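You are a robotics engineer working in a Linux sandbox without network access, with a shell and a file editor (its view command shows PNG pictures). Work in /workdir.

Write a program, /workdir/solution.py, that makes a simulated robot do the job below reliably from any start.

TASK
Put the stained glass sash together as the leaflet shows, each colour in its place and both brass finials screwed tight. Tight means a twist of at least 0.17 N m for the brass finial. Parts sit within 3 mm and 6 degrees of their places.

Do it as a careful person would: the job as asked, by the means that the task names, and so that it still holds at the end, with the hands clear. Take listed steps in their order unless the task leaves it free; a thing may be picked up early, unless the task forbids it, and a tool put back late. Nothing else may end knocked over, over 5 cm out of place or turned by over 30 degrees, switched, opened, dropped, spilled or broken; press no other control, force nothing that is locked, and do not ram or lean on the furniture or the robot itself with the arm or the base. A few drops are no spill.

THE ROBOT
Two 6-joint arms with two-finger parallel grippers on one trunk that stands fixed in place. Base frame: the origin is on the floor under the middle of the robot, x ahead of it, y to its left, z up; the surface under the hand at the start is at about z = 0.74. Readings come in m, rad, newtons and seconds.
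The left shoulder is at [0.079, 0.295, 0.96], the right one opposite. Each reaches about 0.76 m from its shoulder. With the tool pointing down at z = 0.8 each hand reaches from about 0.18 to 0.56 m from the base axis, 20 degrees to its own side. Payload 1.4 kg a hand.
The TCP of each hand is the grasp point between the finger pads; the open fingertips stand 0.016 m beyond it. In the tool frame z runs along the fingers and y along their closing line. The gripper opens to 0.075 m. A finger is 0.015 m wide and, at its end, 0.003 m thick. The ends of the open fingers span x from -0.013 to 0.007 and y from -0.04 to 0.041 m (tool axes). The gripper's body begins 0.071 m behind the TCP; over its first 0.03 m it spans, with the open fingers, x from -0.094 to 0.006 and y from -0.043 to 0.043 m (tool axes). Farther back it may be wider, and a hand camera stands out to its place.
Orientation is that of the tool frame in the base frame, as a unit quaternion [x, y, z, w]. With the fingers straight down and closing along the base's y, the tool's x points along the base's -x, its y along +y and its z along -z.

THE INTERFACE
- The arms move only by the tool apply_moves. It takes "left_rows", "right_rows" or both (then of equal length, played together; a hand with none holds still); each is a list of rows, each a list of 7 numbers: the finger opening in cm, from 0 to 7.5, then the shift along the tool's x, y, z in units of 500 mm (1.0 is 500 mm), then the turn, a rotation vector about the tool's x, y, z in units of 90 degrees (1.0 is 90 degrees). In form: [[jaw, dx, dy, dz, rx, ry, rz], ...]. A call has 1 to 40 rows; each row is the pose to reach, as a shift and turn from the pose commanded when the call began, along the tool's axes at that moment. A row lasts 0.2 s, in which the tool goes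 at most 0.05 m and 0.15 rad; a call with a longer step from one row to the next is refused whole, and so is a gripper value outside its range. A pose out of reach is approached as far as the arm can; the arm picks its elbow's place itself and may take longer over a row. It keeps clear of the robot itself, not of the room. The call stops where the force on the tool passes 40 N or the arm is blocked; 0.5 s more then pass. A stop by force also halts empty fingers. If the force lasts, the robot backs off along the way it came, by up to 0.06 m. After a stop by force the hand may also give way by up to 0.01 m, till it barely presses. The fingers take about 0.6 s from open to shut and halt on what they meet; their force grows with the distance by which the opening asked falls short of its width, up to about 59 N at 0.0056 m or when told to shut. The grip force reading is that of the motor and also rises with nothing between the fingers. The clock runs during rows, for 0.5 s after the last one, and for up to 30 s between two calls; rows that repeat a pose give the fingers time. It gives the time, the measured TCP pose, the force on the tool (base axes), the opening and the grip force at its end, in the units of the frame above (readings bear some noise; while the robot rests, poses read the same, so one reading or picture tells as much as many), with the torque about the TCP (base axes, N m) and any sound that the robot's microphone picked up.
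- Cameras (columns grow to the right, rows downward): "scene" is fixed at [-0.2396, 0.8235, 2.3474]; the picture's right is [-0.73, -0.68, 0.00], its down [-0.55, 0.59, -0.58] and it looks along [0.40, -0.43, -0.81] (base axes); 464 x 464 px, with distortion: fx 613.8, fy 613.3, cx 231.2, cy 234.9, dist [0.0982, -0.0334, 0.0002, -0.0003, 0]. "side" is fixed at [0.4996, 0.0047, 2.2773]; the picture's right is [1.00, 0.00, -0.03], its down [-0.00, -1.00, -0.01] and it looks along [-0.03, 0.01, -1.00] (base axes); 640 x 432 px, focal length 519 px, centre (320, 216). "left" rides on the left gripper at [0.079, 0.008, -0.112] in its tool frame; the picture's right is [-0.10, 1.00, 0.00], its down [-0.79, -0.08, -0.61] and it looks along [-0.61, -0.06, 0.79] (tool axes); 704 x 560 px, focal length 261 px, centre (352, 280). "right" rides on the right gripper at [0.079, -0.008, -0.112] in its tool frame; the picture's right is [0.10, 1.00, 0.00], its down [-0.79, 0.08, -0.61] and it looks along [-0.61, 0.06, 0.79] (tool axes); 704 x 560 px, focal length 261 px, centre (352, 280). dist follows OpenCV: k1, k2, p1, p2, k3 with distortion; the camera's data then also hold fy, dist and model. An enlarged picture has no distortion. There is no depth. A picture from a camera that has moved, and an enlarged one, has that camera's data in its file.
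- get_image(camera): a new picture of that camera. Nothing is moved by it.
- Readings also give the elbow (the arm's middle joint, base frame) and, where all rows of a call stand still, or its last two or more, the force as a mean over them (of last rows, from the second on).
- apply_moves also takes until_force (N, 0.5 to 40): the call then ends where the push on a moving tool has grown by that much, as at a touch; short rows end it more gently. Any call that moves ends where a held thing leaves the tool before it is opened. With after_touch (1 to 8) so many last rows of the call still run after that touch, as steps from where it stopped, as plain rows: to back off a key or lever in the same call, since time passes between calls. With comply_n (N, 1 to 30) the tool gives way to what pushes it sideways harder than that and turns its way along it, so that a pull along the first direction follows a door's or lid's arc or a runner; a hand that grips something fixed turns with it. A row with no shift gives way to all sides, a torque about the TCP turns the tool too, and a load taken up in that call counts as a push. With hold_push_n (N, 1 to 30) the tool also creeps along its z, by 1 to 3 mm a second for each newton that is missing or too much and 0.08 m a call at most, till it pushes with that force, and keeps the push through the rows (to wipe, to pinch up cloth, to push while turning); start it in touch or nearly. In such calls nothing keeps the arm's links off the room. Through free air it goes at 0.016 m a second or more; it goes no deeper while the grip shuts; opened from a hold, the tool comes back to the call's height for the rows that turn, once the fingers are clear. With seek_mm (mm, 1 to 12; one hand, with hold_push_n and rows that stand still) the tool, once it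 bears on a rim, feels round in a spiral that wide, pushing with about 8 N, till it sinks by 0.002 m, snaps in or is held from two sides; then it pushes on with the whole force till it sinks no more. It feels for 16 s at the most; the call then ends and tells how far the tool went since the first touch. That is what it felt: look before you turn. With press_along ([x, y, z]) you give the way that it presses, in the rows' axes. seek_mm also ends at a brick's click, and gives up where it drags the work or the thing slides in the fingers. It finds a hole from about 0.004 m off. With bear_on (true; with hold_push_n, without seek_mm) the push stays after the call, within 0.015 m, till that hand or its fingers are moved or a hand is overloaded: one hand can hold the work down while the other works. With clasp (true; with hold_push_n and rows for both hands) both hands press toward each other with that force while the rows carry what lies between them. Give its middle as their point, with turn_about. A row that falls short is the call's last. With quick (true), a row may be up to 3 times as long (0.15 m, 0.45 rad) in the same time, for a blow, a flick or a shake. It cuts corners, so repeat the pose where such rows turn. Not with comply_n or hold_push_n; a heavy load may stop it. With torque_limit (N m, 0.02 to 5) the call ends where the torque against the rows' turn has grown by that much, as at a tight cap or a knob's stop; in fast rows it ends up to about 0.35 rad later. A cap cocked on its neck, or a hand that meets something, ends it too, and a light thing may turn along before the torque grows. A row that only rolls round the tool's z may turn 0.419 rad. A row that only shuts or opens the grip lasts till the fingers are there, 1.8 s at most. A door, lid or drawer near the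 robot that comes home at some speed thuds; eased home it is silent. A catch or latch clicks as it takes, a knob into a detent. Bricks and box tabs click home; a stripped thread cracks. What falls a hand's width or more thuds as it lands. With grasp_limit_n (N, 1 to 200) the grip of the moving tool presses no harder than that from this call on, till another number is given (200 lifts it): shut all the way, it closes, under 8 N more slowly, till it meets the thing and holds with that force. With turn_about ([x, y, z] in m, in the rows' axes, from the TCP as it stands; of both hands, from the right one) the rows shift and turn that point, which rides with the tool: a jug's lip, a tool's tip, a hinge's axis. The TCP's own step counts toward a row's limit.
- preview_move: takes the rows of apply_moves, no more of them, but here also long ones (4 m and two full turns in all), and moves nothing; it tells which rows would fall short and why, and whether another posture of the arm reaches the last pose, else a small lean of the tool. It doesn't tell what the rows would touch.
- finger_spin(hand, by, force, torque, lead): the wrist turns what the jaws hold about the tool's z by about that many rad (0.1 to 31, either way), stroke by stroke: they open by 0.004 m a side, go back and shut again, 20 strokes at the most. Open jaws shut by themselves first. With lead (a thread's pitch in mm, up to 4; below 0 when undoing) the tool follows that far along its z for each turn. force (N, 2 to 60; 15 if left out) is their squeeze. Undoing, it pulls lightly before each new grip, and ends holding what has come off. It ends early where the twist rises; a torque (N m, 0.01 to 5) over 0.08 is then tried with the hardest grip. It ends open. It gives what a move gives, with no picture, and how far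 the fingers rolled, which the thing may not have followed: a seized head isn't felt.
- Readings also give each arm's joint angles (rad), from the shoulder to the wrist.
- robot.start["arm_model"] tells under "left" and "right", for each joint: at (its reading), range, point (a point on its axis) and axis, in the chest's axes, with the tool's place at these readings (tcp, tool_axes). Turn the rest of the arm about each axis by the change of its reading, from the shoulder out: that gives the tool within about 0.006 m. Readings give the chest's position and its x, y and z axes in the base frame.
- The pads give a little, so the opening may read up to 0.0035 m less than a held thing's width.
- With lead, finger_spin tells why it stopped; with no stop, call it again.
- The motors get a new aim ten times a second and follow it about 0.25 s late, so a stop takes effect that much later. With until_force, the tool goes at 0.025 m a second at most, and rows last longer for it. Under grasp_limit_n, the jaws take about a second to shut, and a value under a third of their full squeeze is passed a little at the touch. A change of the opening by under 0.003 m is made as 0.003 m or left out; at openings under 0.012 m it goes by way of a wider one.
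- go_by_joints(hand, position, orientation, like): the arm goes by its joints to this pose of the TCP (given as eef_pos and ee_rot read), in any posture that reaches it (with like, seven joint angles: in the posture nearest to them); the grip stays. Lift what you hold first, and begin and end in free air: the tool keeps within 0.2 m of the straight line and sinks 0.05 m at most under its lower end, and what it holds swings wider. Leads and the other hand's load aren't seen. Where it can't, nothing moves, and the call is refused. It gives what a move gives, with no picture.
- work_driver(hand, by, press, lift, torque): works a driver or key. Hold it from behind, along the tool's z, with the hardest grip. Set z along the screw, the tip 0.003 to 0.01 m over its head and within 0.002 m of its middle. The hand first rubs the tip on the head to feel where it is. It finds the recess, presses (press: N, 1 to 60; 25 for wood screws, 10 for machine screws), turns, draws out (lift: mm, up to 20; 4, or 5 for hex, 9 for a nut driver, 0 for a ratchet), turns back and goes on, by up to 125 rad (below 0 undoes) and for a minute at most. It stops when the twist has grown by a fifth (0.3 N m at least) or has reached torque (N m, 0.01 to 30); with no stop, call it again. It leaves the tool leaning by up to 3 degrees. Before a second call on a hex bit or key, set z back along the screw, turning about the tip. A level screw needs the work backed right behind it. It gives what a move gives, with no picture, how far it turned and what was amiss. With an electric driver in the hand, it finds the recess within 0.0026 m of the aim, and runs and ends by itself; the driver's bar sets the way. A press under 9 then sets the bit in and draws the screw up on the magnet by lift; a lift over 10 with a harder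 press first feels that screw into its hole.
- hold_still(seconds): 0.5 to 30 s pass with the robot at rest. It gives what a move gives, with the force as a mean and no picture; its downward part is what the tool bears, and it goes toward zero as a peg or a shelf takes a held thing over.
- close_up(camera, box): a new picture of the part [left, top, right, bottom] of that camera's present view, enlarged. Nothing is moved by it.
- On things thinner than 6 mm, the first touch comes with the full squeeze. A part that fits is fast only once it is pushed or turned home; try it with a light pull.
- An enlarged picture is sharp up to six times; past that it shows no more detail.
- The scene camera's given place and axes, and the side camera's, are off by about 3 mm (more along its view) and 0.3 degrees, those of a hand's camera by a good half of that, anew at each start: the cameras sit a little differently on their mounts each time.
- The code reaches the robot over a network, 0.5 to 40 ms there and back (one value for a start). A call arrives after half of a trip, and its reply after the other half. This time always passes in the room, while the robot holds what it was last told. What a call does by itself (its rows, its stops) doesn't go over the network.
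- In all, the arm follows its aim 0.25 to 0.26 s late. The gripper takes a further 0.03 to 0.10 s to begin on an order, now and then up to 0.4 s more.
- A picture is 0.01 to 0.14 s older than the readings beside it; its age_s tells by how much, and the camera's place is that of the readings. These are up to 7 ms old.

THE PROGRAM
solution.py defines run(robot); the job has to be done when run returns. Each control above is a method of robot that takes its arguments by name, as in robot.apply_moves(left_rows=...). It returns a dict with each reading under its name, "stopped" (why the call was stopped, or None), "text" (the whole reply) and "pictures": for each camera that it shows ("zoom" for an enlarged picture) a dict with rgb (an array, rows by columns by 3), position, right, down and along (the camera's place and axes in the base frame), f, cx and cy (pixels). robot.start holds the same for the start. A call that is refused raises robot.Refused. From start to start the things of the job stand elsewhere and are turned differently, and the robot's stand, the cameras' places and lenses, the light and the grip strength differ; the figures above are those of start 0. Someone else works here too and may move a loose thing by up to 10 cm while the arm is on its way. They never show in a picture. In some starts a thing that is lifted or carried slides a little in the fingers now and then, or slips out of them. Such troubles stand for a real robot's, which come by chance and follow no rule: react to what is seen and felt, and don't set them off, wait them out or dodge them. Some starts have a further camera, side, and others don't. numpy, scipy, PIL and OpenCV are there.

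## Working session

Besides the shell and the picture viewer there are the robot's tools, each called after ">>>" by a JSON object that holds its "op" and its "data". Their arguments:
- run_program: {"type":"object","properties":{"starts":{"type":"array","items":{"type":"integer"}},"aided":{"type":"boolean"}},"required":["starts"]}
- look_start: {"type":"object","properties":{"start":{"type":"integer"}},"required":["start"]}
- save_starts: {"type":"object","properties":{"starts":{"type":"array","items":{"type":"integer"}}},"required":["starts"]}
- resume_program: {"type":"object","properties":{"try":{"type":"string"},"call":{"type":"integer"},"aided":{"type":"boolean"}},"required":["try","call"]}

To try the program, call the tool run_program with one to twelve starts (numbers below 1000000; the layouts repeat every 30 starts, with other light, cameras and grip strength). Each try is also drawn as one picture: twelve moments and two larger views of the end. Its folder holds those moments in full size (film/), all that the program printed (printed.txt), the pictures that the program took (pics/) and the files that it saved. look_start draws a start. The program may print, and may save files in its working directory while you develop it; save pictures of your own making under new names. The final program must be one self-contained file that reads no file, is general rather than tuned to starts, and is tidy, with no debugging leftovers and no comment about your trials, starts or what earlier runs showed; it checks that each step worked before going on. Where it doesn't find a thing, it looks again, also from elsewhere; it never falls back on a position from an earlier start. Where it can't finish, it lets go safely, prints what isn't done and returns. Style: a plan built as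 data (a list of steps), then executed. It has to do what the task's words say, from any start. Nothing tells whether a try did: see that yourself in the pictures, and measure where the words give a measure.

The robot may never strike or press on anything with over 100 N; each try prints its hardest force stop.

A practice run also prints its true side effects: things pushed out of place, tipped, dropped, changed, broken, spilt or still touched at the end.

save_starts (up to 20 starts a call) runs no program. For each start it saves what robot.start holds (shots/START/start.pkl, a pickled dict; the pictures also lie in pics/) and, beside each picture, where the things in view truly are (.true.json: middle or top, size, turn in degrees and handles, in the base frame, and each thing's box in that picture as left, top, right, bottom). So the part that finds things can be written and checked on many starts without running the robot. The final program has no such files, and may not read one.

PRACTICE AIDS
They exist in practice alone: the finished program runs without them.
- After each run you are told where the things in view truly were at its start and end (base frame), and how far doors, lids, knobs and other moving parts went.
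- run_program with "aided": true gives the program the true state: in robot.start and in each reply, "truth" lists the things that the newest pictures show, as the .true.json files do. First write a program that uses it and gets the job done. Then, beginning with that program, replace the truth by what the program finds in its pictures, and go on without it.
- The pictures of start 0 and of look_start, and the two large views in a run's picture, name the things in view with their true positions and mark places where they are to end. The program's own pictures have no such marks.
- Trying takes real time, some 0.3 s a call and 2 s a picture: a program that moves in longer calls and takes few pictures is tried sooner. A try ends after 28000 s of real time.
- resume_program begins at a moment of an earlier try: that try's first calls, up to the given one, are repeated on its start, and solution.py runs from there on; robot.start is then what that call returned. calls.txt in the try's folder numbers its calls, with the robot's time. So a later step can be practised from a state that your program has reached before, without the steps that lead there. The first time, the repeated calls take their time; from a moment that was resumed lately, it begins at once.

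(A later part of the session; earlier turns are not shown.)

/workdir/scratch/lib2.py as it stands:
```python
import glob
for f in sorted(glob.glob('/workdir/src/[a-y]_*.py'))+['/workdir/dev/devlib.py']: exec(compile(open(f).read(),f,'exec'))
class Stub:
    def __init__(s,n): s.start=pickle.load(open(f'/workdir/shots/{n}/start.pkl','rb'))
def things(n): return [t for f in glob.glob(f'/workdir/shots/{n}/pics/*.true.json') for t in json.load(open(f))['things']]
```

```bash
cd /workdir; cat src/j_survey.py src/k_work.py
```

```text
# ---------------------------------------------------------------------------------------------------------------------
# Finding the things on the table.

THINGS = ["frame", "rack", "rack", "block", "head rail"] + 3 * ["cross bar"] + 2 * ["finial"]
LOOKOUTS = np.array([[0.1, -0.3, 1.7, 1.5, np.pi / 2, 0], [0.6, 0, 1.45, 1.5, np.pi / 2, 0], [-0.1, 0.45, 1, 1.5, np.pi / 2, -0.5],
                     [-0.75, 0.3, 1.1, 1.5, np.pi / 2, -0.9], [0.9, 0.4, 1.05, 1.5, np.pi / 2, -0.5],
                     [-0.3, 0.5, 0.95, 1.5, np.pi / 2, 0.6], [0.3, 0.5, 0.95, 1.5, np.pi / 2, 0.4],
                     [-0.35, 0.05, 1.35, 1.5, np.pi / 2, -0.2]])
LIKELY, PROVEN = 0.35, 0.38


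class Surveyor(Hands):
    def __init__(self, robot):
        super().__init__(robot)
        self.groups, self.missing, self.marks, self.random = [], [], [], np.random.default_rng(0)
        for kind in THINGS:
            base = Body(self.scene.filter, kind, None, np.eye(4), doubt(0, 0))
            self.groups.append([base] + [Body(self.scene.filter, name, base, local, doubt([1, 0.4, 0.2], [1.2, 0.4, 1]))
                                         for name, local in CONTENTS.get(kind, [])])
        self.blank, self.lookouts = self.scene.save(), LOOKOUTS

    def lose(self, body):
        """Takes a body out of the scene, with all that it carries, to be searched for."""
        group = [body] + [other for other in self.scene.bodies if other.carrier is body]
        self.scene.bodies = [other for other in self.scene.bodies if other not in group]
        self.missing.append(group)

    def in_sight(self, view, points):
        """Whether most of these points lie in a view, with nothing known before them."""
        rays = points - view.camera.pose()[:3, 3]
        return np.mean(view.shows(*view.project(points)) & (self.scene.cast(view.camera, rays)[0] > 0.9)) > 0.75

    def overview(self, arm):
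        """A whole view from a hand's camera, fitted to the known bodies, and the materials of its pixels; None if it doesn't fit."""
        view, before = self.picture(arm.camera), self.scene.save()
        if arm.camera.table_colour is None:
            arm.camera.table_colour = table_colour(view)
        supports = fit(self.scene, [view], self.scene.bodies)
        if supports and np.median(list(supports.values())) < PROVEN:
            self.scene.restore(before)
            return view, None
        labels = materials_in(view)
        self.marks.append(at_points(view, labels, SPOTS, UNKNOWN))
        trusted = np.array(self.marks[min(2, len(self.marks) // 3):])
        self.scene.table = ConvexHull(largest_patch((trusted == TABLE).any(axis=0))[:, :2]).equations
        return view, labels

    def prove(self, template, view, T):
        """Looks closely at a likely pose, and adds the group to the scene if its edges are there."""
        scene, group, base, before = self.scene, template.group, template.group[0], self.scene.save()
        if not self.in_sight(view, apply(T, np.vstack([points for _, points in template.inner]))):
            return False
        close = self.picture(view.camera, apply(T, template.corners))
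        labels = materials_in(close)
        if template.radius < 0.05:
            T = template.refined(scene, close, labels, T)
        base.put(None, at_rest(base.kind, T @ template.rest), table_doubt(template.rest, 60, 12))
        for pane in group[1:] if base.kind == "rack" else []:
            pane.kind = glass_of(close, labels, pane.pose())
        scene.bodies += group
        supports = fit(scene, [view, close], group, within=min(0.012, template.radius / 12))
        if min(supports.get(base, 0), np.mean([supports.get(body, 0) for body in group])) > PROVEN:
            return True
        scene.restore(before)
        return False

    def look_for_missing(self, arm, fallen):
        """Searches a hand's view for what is missing; what has fallen may lie in any way."""
        view, labels = self.overview(arm)
        absent = set()
        for group in list(self.missing) if labels is not None else []:
            kind = group[0].kind
            for rest in RESTS.get(kind, [np.eye(4)])[:None if fallen else 1] if kind not in absent else []:
                template = Template(group, rest)
                found = template.search(self.scene, view, labels) if template.radius > 0.05 or self.scene.bodies else []
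                if any(score > LIKELY and self.prove(template, view, T) for score, T in found):
                    self.missing.remove(group)
                    break
            else:
                absent.add(kind)

    def look_round(self, least, fallen):
        """Looks from one place after another till nothing is missing."""
        for number, (posture, arm) in enumerate(itertools.product(self.lookouts, self.arms)):
            if number >= least and not self.missing:
                return
            self.travel(arm, posture)
            self.look_for_missing(arm, fallen)
        if self.missing:
            self.lookouts = LOOKOUTS + self.random.uniform(-1, 1, LOOKOUTS.shape) * [0.2, 0.05, 0.1, 0, 0.15, 0.5]
            raise Trouble("not found: " + ", ".join(group[0].kind for group in self.missing))

    def survey(self):
        """Finds the table, the things on it and the leaflet's stand, which hides a patch of the table."""
        self.scene.restore(self.blank)
        self.missing, self.marks, self.scene.table = list(self.groups), [], None
        self.look_round(8, False)
        marks = np.array(self.marks[2:])
        patch = largest_patch((marks == PAPER).any(axis=0) & (marks != TABLE).all(axis=0) & (self.scene.inside_table(SPOTS) > 0))
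        if len(patch) > 50:
            hull = ConvexHull(patch[:, :2])
            front = np.argmin(np.ptp(patch[hull.simplices, 1], axis=1) * hull.equations[:, 0])
            yaw = np.arctan2(hull.equations[front, 0], -hull.equations[front, 1])
            T = shift(patch[hull.simplices[front, 0]]) @ turn(Z, yaw)
            x, y, _ = apply(inverse(T), patch).T
            self.scene.add("leaflet", None, T @ shift((x[y < 0.04].min() + x[y < 0.04].max()) / 2 * X), doubt(0, 0))


# ---------------------------------------------------------------------------------------------------------------------
# Handling: taking a part, setting it down, setting it into a seat, and screwing a finial down.

PECKS = np.array([[0, 0], [0, 0], [0.7, 0], [-0.7, 0], [0, 0.6], [0, -0.6], [1.4, 0], [-1.4, 0]]) * MM
EMPTY, STROKE_OPENING = 1.2 * MM, 36 * MM
RUNNING_GRIP, RUNNING_TWIST, FINAL_GRIP, FINAL_TWIST = 25, 0.22, 45, 0.27


def squared(body, local, grasp):
    """The pose that a body takes in the hand when the fingers press it square and into their middle."""
    across = local[1, :3]
    if body.kind == "finial" and abs(across[2]) < 0.8:
        across = unit(across * [1, 1, 0])
    else:
        across = np.sign(across) * (np.abs(across) == np.abs(across).max())
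    point, axis = apply(local, [grasp.points])[0], np.cross(local[:3, :3] @ across, Y)
    return shift(point * [1, 0, 1]) @ turn(unit(axis), np.arcsin(np.linalg.norm(axis))) @ shift(-point) @ local


def backed_off(tool, length):
    return shift(length * way_out(tool)) @ tool


class Fitting:
    """A part on its way to a goal in a holder. Its seat is the middle of its underside there, in the holder's axes."""

    def __init__(self, step, arm, part, holder, goal):
        box = apply(goal, part.shape.box)
        self.step, self.arm, self.part, self.holder, self.goal = step, arm, part, holder, goal
        self.socket, self.length = shift([*box[:, :2].mean(axis=0), box[:, 2].min()]), np.ptp(box[:, 0]) / 2
        self.twist, self.lever = inverse(self.socket) @ goal, max(0.03, self.length)
        self.entry, self.inside = step.entry * MM, step.inside * MM

    def seat(self, height=0.0):
        return self.holder.pose() @ self.socket @ shift(height * Z)

    def tool(self, height, aside=(0, 0)):
        return self.seat(height) @ shift([*aside, 0]) @ self.twist @ inverse(self.part.relative())

    def foot(self):
        return (self.part.relative() @ inverse(self.twist))[:3, 3]

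    def height(self):
        return (inverse(self.seat()) @ self.part.pose() @ inverse(self.twist))[2, 3]

    def release(self):
        """The height down to which the hand can follow the part."""
        grasp, fall = self.twist @ inverse(self.part.relative()), self.step.fall * MM
        return fall and min(lowest_heights(self.step, grasp[None], self.arm.width + 3 * MM)[0], fall)

    def spots(self):
        """The places to look at closely, each as the corners of a box."""
        boxes = [span(0.02, x * MM) for x in (-STUD_X, STUD_X)] if self.step.kind == "head rail" else [span(2 * self.length)]
        return [apply(self.seat(self.entry), grid(xs, span(0.02), (-0.005, 0.02))) for xs in boxes]


class Worker(Surveyor):
    def __init__(self, robot):
        super().__init__(robot)
        self.frame = self.groups[0][0]
        self.planner, self.origins, self.whereabouts = Planner(self.scene, self.frame), {}, {}

    def settle(self, arm, target, point=FINGERTIP, within=0.7 * MM, yaw_weight=0.04):
        """Steers till a point of the tool is over its place."""
        for _ in range(4):
            miss, twist = arm.miss(target, point), as_twist(target @ inverse(arm.pose()))[3:]
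            if np.linalg.norm(miss * [1, 1, 0.25]) < within and np.linalg.norm(twist * [0.04, 0.04, yaw_weight]) < within:
                break
            arm.steer(target, point, yaw_weight)

    def take(self, way):
        """Closes a hand on a body, looking at it on the way."""
        arm, body, grasp = way.arm, way.body, way.grasp
        if min(hand_gaps(arm, arm.q[None], opening, self.scene.poses())[0] for opening in (0, grasp.openings)) < 8 * MM:
            self.travel(arm, REST)
        arm.jaw = arm.width = grasp.openings
        self.travel(arm, arm.solve(backed_off(body.pose() @ grasp.poses, 0.045), margin=0.7))
        for length in (0.016, 0):
            expected = inverse(arm.pose()) @ body.pose() @ grasp.poses
            self.locate([body], [arm], [apply(body.pose(), grasp.points + grid(*[span(min(0.12, 2 * body.shape.radius))] * 3))])
            surprise = as_twist(inverse(arm.pose() @ expected) @ body.pose() @ grasp.poses)
            if np.linalg.norm(surprise * np.repeat([1, 0.05], 3)) > 8 * MM + length / 2:
                raise Trouble(f"the {body} stands a little elsewhere")
            arm.glide(backed_off(body.pose() @ grasp.poses, length))
        self.settle(arm, body.pose() @ grasp.poses, within=1.2 * MM)
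        self.origins.setdefault(body, (body.carrier, body.relative()))
        if body.kind == "rack":
            arm.grip(grasp.widths - 2.5 * MM * (not grasp.rough), 12)
        else:
            arm.grip(0)
        if not -3 * MM < arm.width - grasp.widths < 3 * MM + 8 * MM * grasp.rough or arm.width < EMPTY:
            arm.grip(grasp.openings)
            raise Lost(body)
        self.whereabouts[body] = [(body.carrier, body.relative())]
        local = inverse(arm.pose()) @ body.pose()
        body.put(arm, local if slides(body, grasp) else squared(body, local, grasp), doubt(0.3, 0.3))
        unsettle(body, 4 if grasp.rough else 1.5)
        if not slides(body, grasp):
            arm.burden = [(5, LINKS[5] + apply(body.relative(), [body.shape.centre])[0], MASSES[body.kind.split()[-1]])]

    def let_go(self, arm, opening):
        arm.burden = []
        arm.follow([arm.q], 0.01, learn=False)
        arm.grip(opening)

    def set_down(self, arm, tool, opening):
        """Lowers what a hand holds onto the table, lets go, and looks where it has come to rest."""
        body, tool = self.scene.held(arm), shift(-1.5 * MM * Z) @ tool
        arm.glide(tool, 0.006, learn=False)
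        arm.steer(tool, FINGERTIP, learn=False)
        T = at_rest(body.kind, body.pose())
        self.let_go(arm, opening)
        body.put(None, T, table_doubt(T, 2, 2))
        self.whereabouts.pop(body)
        self.withdraw(arm, way_out(arm.pose()))
        self.locate([body], [arm], leeway=1)

    def carry(self, way):
        """Takes a body and sets it down on the table."""
        arm, body, grasp = way.arm, way.body, way.grasp
        level = body.kind in LEVEL_LOADS
        path = self.planner.level_path(arm, body, grasp, self.scene.poses(), way.goal) if level else None
        if level and path is None:
            raise Trouble(f"there is no free way for the {body}")
        if arm_gaps(arm, arm.solve(way.goal @ grasp.poses, margin=0)[None], arm.other.balls())[0] < ARMS_APART + 0.08:
            self.travel(arm.other, REST)
        self.take(way)
        tool = way.goal @ (grasp.poses if level or grasp.rough else inverse(body.relative()))
        if level:
            arm.glide(path[0] @ grasp.poses, 0.006, learn=False)
            arm.trace(path @ grasp.poses, 0.008, learn=False)
        else:
            arm.glide(shift(0.012 * Z) @ arm.pose())
            self.travel(arm, arm.solve(shift(0.02 * Z) @ tool, margin=0.5))
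            if not grasp.rough:
                self.locate([body], [arm])
                tool = way.goal @ inverse(body.relative())
        self.set_down(arm, tool, grasp.openings)

    def align(self, fitting, eyes, height):
        """Brings the part over its entry, by eye."""
        arm = fitting.arm
        for _ in range(3):
            self.settle(arm, fitting.tool(height), fitting.foot(), 0.6 * MM, fitting.lever)
            foreseen = fitting.tool(height)
            self.locate([fitting.part, fitting.holder], eyes, fitting.spots(), leeway=0.5)
            if np.linalg.norm(apply(inverse(foreseen) @ fitting.tool(height), [fitting.foot()]) - fitting.foot()) < 1.2 * MM:
                break

    def enter(self, fitting, start, aside, pushes):
        """Lowers the part in short steps till it is inside; where it sticks, pushes and wiggles it. Tells whether it got in."""
        arm, foot, stalls = fitting.arm, fitting.foot(), 0
        self.settle(arm, fitting.tool(start, aside), foot, 0.4 * MM, fitting.lever)
        while fitting.height() > fitting.inside:
            before = fitting.height()
            caught = before < fitting.entry - 2 * MM
            if stalls < 2:
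                arm.steer(fitting.tool(before - (3.5 + 2 * stalls) * MM, aside), foot, fitting.lever, learn=False)
            elif stalls < 4 and pushes or stalls < 6 and caught:
                arm.press(-min(3 * stalls - 2, 7) * Z + caught * (-1) ** stalls * min(stalls, 4) * fitting.seat()[:3, 0], foot)
            else:
                return False
            stalls = 0 if before - fitting.height() > (1 if stalls < 2 else 2.5) * MM else stalls + 1
        return True

    def lower(self, fitting):
        """Lowers the part as far as the hand can follow it. Tells whether it got deep enough to be let go."""
        arm, end = fitting.arm, fitting.release()
        for _ in range(6):
            before = fitting.height()
            if before < end + 1.5 * MM:
                break
            arm.glide(fitting.tool(max(end, before - 0.04)), 0.007, learn=False)
            if before - fitting.height() < 1 * MM:
                arm.press(-6 * Z, fitting.foot())
                if before - fitting.height() < 2 * MM:
                    break
        return fitting.height() < max(end + 4 * MM, 0.7 * fitting.entry)

    def insert(self, fitting):
        """Brings a held part to its seat, watched by the other hand's camera, and lets it go in there. Gives the watching hands."""
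        arm, part, holder = fitting.arm, fitting.part, fitting.holder
        self.travel(arm, arm.solve(fitting.tool(fitting.entry + 0.022), margin=0.5))
        busy = arm.solve(np.array([fitting.tool(fitting.entry), fitting.tool(fitting.release())]), margin=0)
        eyes = [arm] + self.watch(arm.other, np.vstack(fitting.spots()), busy, arm.pose()[:3, 1])
        self.locate([part, holder], eyes, [corners(part, holder)])
        self.align(fitting, eyes, fitting.entry + (15 if fitting.step.fall or fitting.entry > 0.06 else 7) * MM)
        self.whereabouts[part].insert(0, (holder, fitting.goal))
        start = fitting.entry + 3 * MM
        for attempt, aside in enumerate(PECKS):
            if self.enter(fitting, start, aside, attempt > 1) and self.lower(fitting):
                break
            start = min(fitting.entry, fitting.height() + 2 * MM) + 3 * MM
            arm.glide(fitting.tool(start + 2 * MM), 0.005, learn=False)
            self.locate([part, holder], eyes, fitting.spots(), leeway=1)
        else:
            raise Trouble(f"the {part} doesn't go in")
        self.let_go(arm, arm.width + 13 * MM)
        part.put(*self.whereabouts.pop(part)[0], doubt([0.5, 0.5, 3], 0.7))
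        self.withdraw(arm, Z)
        return eyes

    def transfer(self, way, step):
        """Takes a part and sets it into a holder. Gives the watching hands."""
        lift = lift_of(way.body)
        self.take(way)
        way.arm.glide(shift(lift * Z) @ way.arm.pose(), 0.008, learn=False)
        return self.insert(Fitting(step, way.arm, way.body, way.holder, way.goal))

    def twist(self, arm, tools, grip, pace, torque):
        """Grips a finial, turns it through these poses and lets go. Tells whether the torque was reached on the way."""
        self.settle(arm, tools[0], within=1 * MM)
        arm.grip(0, grip)
        if abs(arm.width - 24 * MM) > 3 * MM:
            raise Trouble("the fingers didn't close on the finial")
        try:
            arm.trace(shift(-1 * MM * Z) @ tools[1:], pace, learn=False, torque_limit=torque)
        except Stopped:
            pass
        reason = arm.reply["stopped"] or ""
        arm.grip(STROKE_OPENING)
        return "torque grew" in reason

    def screw(self, step, finial):
        """Runs a finial down its stud in strokes; once it stops on the head rail, tightens it with a slow, firm one."""
        arm, angles = max(((arm, stroke_angles(arm, self.frame.pose() @ seat_of(step))) for arm in self.arms), key=lambda pair: len(pair[1]))
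        if len(angles) < 10:
            raise Trouble("no hand reaches the finial")
        fitting = Fitting(step, arm, finial, self.frame, seat_of(step, -THREAD * MM))
        turns = turn(Z, angles) @ FINIAL_GRASP
        arm.jaw = arm.width = STROKE_OPENING
        self.travel(arm, arm.solve(fitting.seat(0.035) @ turns[0], margin=0.5))
        eyes = [arm] + self.watch(arm.other, fitting.spots()[0], arm.solve(fitting.seat() @ turns[::6], margin=0), arm.pose()[:3, 0])
        self.locate([finial, self.frame], eyes, fitting.spots(), leeway=1.5)
        arm.glide(fitting.seat(fitting.height()) @ turns[0])
        stops = 0
        for _ in range(1000 // len(angles)):
            height = fitting.height()
            tools = fitting.seat(height) @ turns
            if stops and height < stops * 0.7 * MM:
                if self.twist(arm, tools[:6], FINAL_GRIP, 0.004, FINAL_TWIST):
                    return self.withdraw(arm, Z)
                stops = 0
            else:
                stops = stops + 1 if self.twist(arm, tools, RUNNING_GRIP, 0.04, RUNNING_TWIST) or height < -0.1 * MM else 0
            reached = np.argmax(np.trace(inverse(arm.pose()) @ tools, axis1=1, axis2=2))
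            arm.trace(tools[reached::-1], 0.09, quick=True)
            finial.loosen(doubt([0, 0, 1], 0))
            self.locate([finial, self.frame], eyes, fitting.spots(), leeway=1)
        raise Trouble("the finial doesn't get tight")
```

```bash
cd /workdir; cat src/l_main.py; cat dev/trace.py dev/full.py dev/build.sh scratch/m1.py scratch/lg.sh
```

```text
# ---------------------------------------------------------------------------------------------------------------------
# The job: its tasks, what is done when one of them fails, and the plan.

Task = namedtuple("Task", "words action arguments")
ATTEMPTS = 12


class Builder(Worker):
    def __init__(self, robot):
        super().__init__(robot)
        self.site, self.seated = np.eye(4), {}

    def open_steps(self):
        return [step for step in STEPS if step not in self.seated or self.seated[step].carrier is not self.frame]

    def prepare(self):
        """Brings the frame to where the hands reach its seats, and the parts to where they can be taken. Where a rough grasp
        leaves a thing isn't known beforehand, so the rest is then planned anew."""
        for _ in range(8):
            self.site, moves = self.planner.best_preparation(self.open_steps(), self.site)
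            for move in moves:
                if move.holder:
                    self.transfer(move, SHELVING)
                else:
                    self.carry(move)
                if move.grasp.rough:
                    break
            else:
                return

    def fetch(self, step):
        """The way to take a step's part and set it in; where there is none, things are moved first."""
        for _ in range(3):
            standing = self.scene.poses()
            parts = [part for other, part in self.planner.jobs(self.open_steps(), standing) if other.kind == step.kind]
            way = next(filter(None, (self.planner.fitting(step, part, standing) for part in parts)), None)
            if way:
                return way
            self.prepare()
        raise Trouble(f"no hand can bring a {step.kind} to its seat")

    def offset(self, step):
        """How far a step's part is from its seat, and by how much it leans."""
        T = inverse(seat_of(step)) @ self.seated[step].relative()
        return T[:3, 3], np.arccos(min(1, T[2, 2]))

    def install(self, step):
        """Sets a part into the frame and sees that it sits there."""
        if step not in self.open_steps():
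            eyes = self.watch_any(self.seated[step])
        else:
            way = self.fetch(step)
            self.seated[step] = way.body
            eyes = self.transfer(way, step)
        part = self.seated[step]
        self.locate([part], eyes, leeway=1.5)
        way, lean = self.offset(step)
        if np.linalg.norm(way * [1, 1, 0]) > 2.5 * MM or way[2] > 2.5 * MM or lean > 5 * DEG:
            raise Trouble(f"the {part} doesn't sit in its place")

    def tighten(self, step):
        self.screw(step, self.seated[step])

    def put_back(self, body):
        """Brings a rack or the block back to where it stood, in stages if need be."""
        home = self.origins[body][1]
        x, y, yaw = grid(*[np.arange(-0.03, 0.031, 0.006)] * 2, (0, -0.2, 0.2)).T
        order = np.argsort(np.hypot(x, y) + 0.03 * np.abs(yaw))
        goals = (home @ shift(np.column_stack([x, y, 0 * x])) @ turn(Z, yaw))[order[np.hypot(x, y)[order] < 0.031]]
        for _ in range(4):
            away, standing = as_twist(inverse(home) @ body.pose()), self.scene.poses()
            if np.linalg.norm(away[:3]) < 0.04 and abs(away[5]) < 24 * DEG:
                return
            way = self.planner.carrying(body, standing, goals) or self.planner.carrying(body, standing, between(home, body.pose(), 8)[:5])
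            if way:
                self.carry(way)
        raise Trouble(f"the {body} isn't back in its place")

    def tidy(self):
        for body in self.scene.all("rack") + self.scene.all("block"):
            if body in self.origins:
                self.put_back(body)
        for arm in self.arms:
            self.travel(arm, REST)

    def watch_any(self, body):
        """Brings the cameras of the free hands to where they see a body."""
        return [eye for arm in self.arms if not self.scene.held(arm) for eye in self.watch(arm, corners(body))]

    def put_away(self, arm, body):
        """Gets rid of what a hand holds: back into its holder, or onto the table."""
        holder, local = self.whereabouts[body][-1]
        if body.kind in LEVEL_LOADS:
            return self.set_down(arm, at_rest(body.kind, body.pose()) @ inverse(body.relative()), arm.width + 16 * MM)
        self.extract(arm, body)
        if holder:
            try:
                return self.insert(Fitting(SHELVING, arm, body, holder, local))
            except Lost:
                self.extract(arm, body)
        places = self.planner.free_places(body, rest_of(body.kind, local) if not holder else np.eye(4), [self.scene.poses()])
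        tools = np.vstack([local[None][:not holder], places[:300]]) @ inverse(body.relative())
        q = arm.solve(shift([[[0, 0, 0]], [[0, 0, 0.02]]]) @ tools, margin=0.5)
        for k in np.flatnonzero(~np.isnan(q).any(axis=(0, 2))):
            if hand_gaps(arm, q[:, k], arm.width + 16 * MM, self.scene.poses([body]), 3 * MM).min() > 0:
                self.travel(arm, q[1, k])
                return self.set_down(arm, tools[k], arm.width + 16 * MM)
        raise Trouble(f"there is no place to put the {body}")

    def extract(self, arm, body):
        """Lifts a held part straight up till it is free."""
        lifts = shift(np.arange(0.005, 0.17, 0.005)[:, None] * Z)
        free = gaps(apply(lifts @ body.pose(), body.shape.skin), 0, self.scene.poses([body])) > 8 * MM
        arm.trace((lifts @ arm.pose())[:free.argmax() + 1], 0.008, learn=False)

    def refind(self, body, places):
        """Looks for a body in the places where it may be, and failing that all over the table."""
        for carrier, local in places:
            body.put(carrier, local, doubt(1, 1) if carrier else table_doubt(local, 1, 1))
            eyes = self.watch_any(body)
            try:
                if eyes:
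                    return self.locate([body], eyes, leeway=1.5, needed=PROVEN / SEEN_WELL)
            except Lost:
                pass
        self.lose(body)

    def recover(self, trouble):
        """Empties and frees the hands, and finds again what has been moved or dropped."""
        lost = {}
        if isinstance(trouble, Lost) and not isinstance(trouble.body.carrier, Arm):
            lost = {body: [(body.carrier, body.relative())] for body in (trouble.body.carrier, trouble.body) if body}
        for arm in self.arms:
            body = self.scene.held(arm)
            if body:
                if body.kind != "rack":
                    arm.grip(0)
                if arm.width > EMPTY:
                    self.put_away(arm, body)
                    continue
                arm.burden, lost[body] = [], self.whereabouts.pop(body)
                body.put(*lost[body][-1], doubt(1, 1))
            if hand_gaps(arm, arm.q[None], 0, self.scene.poses())[0] < 0.012:
                arm.grip(max(arm.jaw, arm.width + 10 * MM * (arm.jaw == 0)))
                self.withdraw(arm, way_out(arm.pose()))
        for body, places in lost.items():
            if body in self.scene.bodies:
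                self.refind(body, places)
        self.look_round(0, True)

    def achieve(self, task):
        """Tries a task, and again after each failure has been dealt with. Tells whether it got done."""
        trouble = None
        for attempt in range(ATTEMPTS):
            try:
                if trouble:
                    self.recover(trouble)
                self.planner.variety = min(0.4 * attempt, 1.5)
                task.action(self, *task.arguments)
                return True
            except (Trouble, ValueError, IndexError) as failure:
                trouble = failure
                print(f"Couldn't {task.words} yet: {trouble}.")
        return False

    def give_up(self):
        """Lets go of what is still held and clears the hands, as far as that can be done safely."""
        self.missing = []
        self.achieve(Task("empty the hands", Builder.recover, [None]))
        self.achieve(PLAN[-1])


PLAN = [
    Task("find the parts", Builder.survey, []),
    Task("bring the frame and the parts in reach", Builder.prepare, []),
    *[Task(f"set in the {step.kind} at {step.x} mm", Builder.install, [step]) for step in STEPS if step.kind != "finial"],
    *[Task(f"{words} the finial at {step.x} mm", action, [step]) for step in STEPS if step.kind == "finial"
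      for words, action in (("put on", Builder.install), ("tighten", Builder.tighten))],
    Task("put the racks back and clear the hands", Builder.tidy, []),
]


def run(robot):
    builder = Builder(robot)
    for number, task in enumerate(PLAN):
        if not builder.achieve(task):
            builder.give_up()
            print("Not done:", "; ".join(task.words for task in PLAN[number:]))
            return
    print("The sash is put together and both finials are tight.")
import io,traceback,functools
LOG=open('log.txt','w') if 'Stub' not in globals() else sys.stdout
SAVE_OVERLAYS=False
class Counted:
    def __init__(s,robot,n=0): s.__dict__.update(robot=robot,n=n,start=robot.start,Refused=robot.Refused,t=0,last=None)
    def __getattr__(s,name):
        f=getattr(s.robot,name)
        def call(**k):
            s.n+=1; w=time.time(); r=f(**k); s.t=r.get('t',s.t); s.last=r; a=STATS.setdefault(name,[0,0,0]); a[0]+=1; a[1]+=round(time.time()-w,2); a[2]+=len(k.get('left_rows') or k.get('right_rows') or [])
            txt=r.get('text','')
            extra=[l for l in txt.split('\n') if not l.startswith(('t:','left_','right_','chest ')) and l.strip() and 'joints allow' not in l] if name not in ('get_image','close_up') else []
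            if extra: log('   !',name,' | '.join(extra)[:400])
            return r
        return call
STATS={}; ROBOT=[None]; T0=time.time()
def log(*a): print('[%d %.0fs w%.0f]'%(ROBOT[0].n,ROBOT[0].t,time.time()-T0),*a,file=LOG,flush=True)
class Pk(pickle.Pickler):
    def persistent_id(s,o):
        if o is ROBOT[0]: return 'robot'
        if isinstance(o,np.ndarray) and o.dtype==np.uint8 and o.ndim==3: return ('png',cv2.imencode('.jpg',o,[cv2.IMWRITE_JPEG_QUALITY,97])[1].tobytes())
        if isinstance(o,Shape): return 'shape:'+next(k for k,v in SHAPES.items() if v is o)
        if isinstance(o,type) and globals().get(o.__name__) is o: return 'class:'+o.__name__
class Upk(pickle.Unpickler):
    def persistent_load(s,p): return cv2.imdecode(np.frombuffer(p[1],np.uint8),1) if p[0]=='png' else ROBOT[0] if p=='robot' else SHAPES[p[6:]] if p[:6]=='shape:' else globals()[p[6:]]
def dump(obj,name):
    try: Pk(open(name,'wb')).dump(obj)
    except Exception as e: log('dump failed',repr(e))
def load(name): return Upk(open(name,'rb')).load()
def wrap(cls,name):
    def deco(f):
        old=getattr(cls,name); setattr(cls,name,lambda s,*a,**k: f(old,s,*a,**k)); return f
    return deco
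FITS=[]; _fit=fit
def fit(scene,views,bodies,**k):
    r=_fit(scene,views,bodies,**k); FITS.append((views,r)); return r
def in_seat(fitting): return tw(inverse(fitting.seat())@fitting.part.pose()@inverse(fitting.twist))
@wrap(Hands,'locate')
def _(old,s,bodies,arms,*a,**k):
    FITS.clear(); before=[b.pose() for b in bodies]; rel=[b.relative() for b in bodies]; ok=False
    saved=s.scene.save()
    try: r=old(s,bodies,arms,*a,**k); ok=True; return r
    finally:
        log('  look' if ok else '  LOST',''.join(a.hand[0] for a in arms),'; '.join('%s %s d%s'%(b,'/'.join('%.2f'%r.get(b,-1) for _,r in FITS),tw(inverse(T)@b.relative()).round(1)) for b,T in zip(bodies,rel)))
        if FITS and (SAVE_OVERLAYS or not ok):
            for i,v in enumerate(FITS[0][0]): overlay(s.scene,v,'o%04d_%d.jpg'%(ROBOT[0].n,i))
        if FITS and (SAVE_OVERLAYS or not ok): dump((s.scene,saved,bodies,FITS[0][0]),'loc_%04d.pkl'%ROBOT[0].n)
@wrap(Worker,'take')
def _(old,s,way):
    log('take',way.body,way.arm,'grasp',tw(way.grasp.poses).round(0),'rough' if way.grasp.rough else '','at',way.body.centre().round(3)*100); old(s,way); log('  width %.1f force %.0f'%(way.arm.width*1000,way.arm.reply[way.arm.hand+'_gripper_force']))
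@wrap(Worker,'settle')
def _(old,s,arm,target,point=FINGERTIP,*a,**k):
    n=ROBOT[0].n; m=arm.miss(target,point); old(s,arm,target,point,*a,**k); log('  settle',ROBOT[0].n-n,m*1000,'->',arm.miss(target,point)*1000,tw(target@inverse(arm.pose()))[3:])
def traced(name):
    @wrap(Worker,name)
    def _(old,s,fitting,*a,**k):
        saved={n:getattr(Arm,n) for n in ('steer','press','glide')}; tr=[]
        for n,f in saved.items(): setattr(Arm,n,lambda a_,*b,f=f,n=n,**c: (f(a_,*b,**c),tr.append(('' if n=='steer' else n[0].upper())+'(%.1f %.1f %.1f)'%tuple(in_seat(fitting)[:3])))[0])
        r=None
        try: r=old(s,fitting,*a,**k); return r
        finally:
            for n,f in saved.items(): setattr(Arm,n,f)
            log('  '+name,r,' '.join(tr),in_seat(fitting)[3:].round(1))
traced('enter'); traced('lower')
def wrench(arm): return 'F',np.round(arm.reply[arm.hand+'_wrist_force'],1),'T',np.round(arm.reply[arm.hand+'_wrist_torque'],2)
@wrap(Worker,'twist')
def _(old,s,arm,tools,grip,*a):
    r=old(s,arm,tools,grip,*a); log('  twist',grip,r,'h %.1f'%((tools[0][2,3]-s.frame.pose()[2,3])/MM-183-20),'off',tw(inverse(tools[0])@arm.pose())[[0,1,2,5]].round(1)); return r
@wrap(Surveyor,'prove')
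def _(old,s,t,v,T):
    r=old(s,t,v,T); b=t.group[0]
    if r or SAVE_OVERLAYS: log('  prove',b,r,(T[:2,3]*100).round(0),'/'.join('%.0f'%(100*FITS[-1][1].get(x,0)) for x in t.group))
    FITS.clear(); return r
@wrap(Surveyor,'overview')
def _(old,s,arm):
    r=old(s,arm); log(' overview',arm,'%.2f'%np.median(list(FITS[-1][1].values()) or [0]),[str(g[0]) for g in s.missing]); overlay(s.scene,r[0],'v%04d.jpg'%ROBOT[0].n); FITS.clear(); return r
def xy(T): return '(%.0f,%.0f,%.0f)'%(T[0,3]*100,T[1,3]*100,np.degrees(np.arctan2(T[1,1],T[0,1]))-90)
def moves_text(moves): return ' '.join(f"{m.body.kind[:3]}{m.arm.hand[0].upper()}{'~'*int(m.grasp.rough)}{'!'*int(m.body.kind=='frame' and m.grasp.widths<.025)}" for m in moves)
@wrap(Planner,'rehearse')
def _(old,s,site,*a):
    t=time.process_time(); r=old(s,site,*a); log('site',xy(site),'bad',r[1],'%.0fs'%(time.process_time()-t),moves_text(r[0])); return r
@wrap(Worker,'carry')
def _(old,s,way): log('CARRY',way.body,'to',xy(way.goal)); old(s,way); log('  down at',xy(way.body.pose()))

RESUME=None; UPTO=99
_print=print; NOTES=[]
def print(*a,**k):
    if k: return _print(*a,**k)
    log('###',*a); e=sys.exc_info()[1]
    if e is not None:
        tb=traceback.extract_tb(e.__traceback__); log('    at',' > '.join(f.name for f in tb if f.name not in('_','<lambda>','achieve')))
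        if not isinstance(e,Trouble): log(traceback.format_exc())
        if not isinstance(e,(Trouble,)) or len(NOTES)>=14: raise KeyboardInterrupt
        NOTES.append('%d:%s'%(ROBOT[0].n,str(e)[:60])); dump(BUILDER[0],'fail_%04d.pkl'%ROBOT[0].n)
BUILDER=[None]
def run(robot):
    ROBOT[0]=robot=Counted(robot)
    if RESUME: W=load(RESUME); robot.n=int(RESUME[-8:-4])
    else: W=Builder(robot); W.done=0
    BUILDER[0]=W
    try:
        while W.done<min(UPTO,len(PLAN)):
            dump(W,'state_%04d.pkl'%robot.n); log('TASK',W.done,PLAN[W.done].words)
            if not W.achieve(PLAN[W.done]): W.give_up(); break
            W.done+=1
        dump(W,'state_%04d.pkl'%robot.n)
    except (Exception,KeyboardInterrupt) as e: log(traceback.format_exc()); NOTES.append(repr(e.__context__ or e)[:80])
    log('END',W.done,STATS,'cpu',time.process_time()); _print('done',W.done,'of',len(PLAN),'troubles',len(NOTES),NOTES[:2])
#!/bin/sh
# usage: build.sh [extra files]  -> solution.py
cd /workdir; if [ $# -eq 0 ]; then cat src/[a-z]_*.py > solution.py; else cat src/[a-z]_*.py dev/devlib.py "$@" > solution.py; fi; python -m py_compile solution.py
exec(open('/workdir/scratch/lib2.py').read()); os.makedirs('/tmp/mock',exist_ok=True); os.chdir('/tmp/mock')
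for f in ['/workdir/dev/mock.py','/workdir/dev/trace.py','/workdir/dev/full.py']: exec(compile(open(f).read(),f,'exec'))
def dump(*a): pass
@wrap(Worker,'take')
def _(old,s,way): m.width_of=lambda h: float(way.grasp.widths); old(s,way)
@wrap(Worker,'twist')
def _(old,s,arm,*a): m.width_of=lambda h:.024; old(s,arm,*a); return True
def survey(s):
    from_truth(s.scene,things(START)); s.missing=[]; s.frame=s.planner.frame=s.scene.all('frame')[0]
    for a in s.arms: s.travel(a,REST)
PLAN[0]=PLAN[0]._replace(action=survey)
for START in map(int,sys.argv[1:]):
    m=Mock(START); NOTES.clear(); t=time.time(); run(m); _print('RESULT',START,m.calls,m.rows,m.pics,'%.0fs'%(time.time()-t))
#!/bin/sh
# usage: lg.sh run [from] [to]
grep -v -e '^  File' -e '^    [a-zA-Z~^]' -e '^     ' -e 'joints allow a turn.*]$' /workdir/runs/$1*/log.txt | cut -c1-${W:-230} | awk -F'[][ ]' -v a=${2:-0} -v b=${3:-99999} '{n=($2+0>0)?$2+0:n} n>=a && n<=b'
```

```bash
cd /workdir; export OMP_NUM_THREADS=1; (timeout 500 python scratch/m1.py 0 > /tmp/m0.txt 2>&1 &  timeout 500 python scratch/m1.py 7 > /tmp/m7.txt 2>&1; wait); grep -e RESULT -e '^done' -e '###' -e Trace /tmp/m0.txt /tmp/m7.txt | head -20
```

```text
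/tmp/m0.txt:done 19 of 19 troubles 0 []
/tmp/m0.txt:RESULT 0 704 3295 175 81s
/tmp/m7.txt:done 19 of 19 troubles 0 []
/tmp/m7.txt:RESULT 7 638 3052 165 78s
```

```bash
cd /workdir; sh dev/build.sh dev/trace.py dev/full.py; grep -n "^RESUME" solution.py
```

```text
2404:RESUME=None; UPTO=99
```

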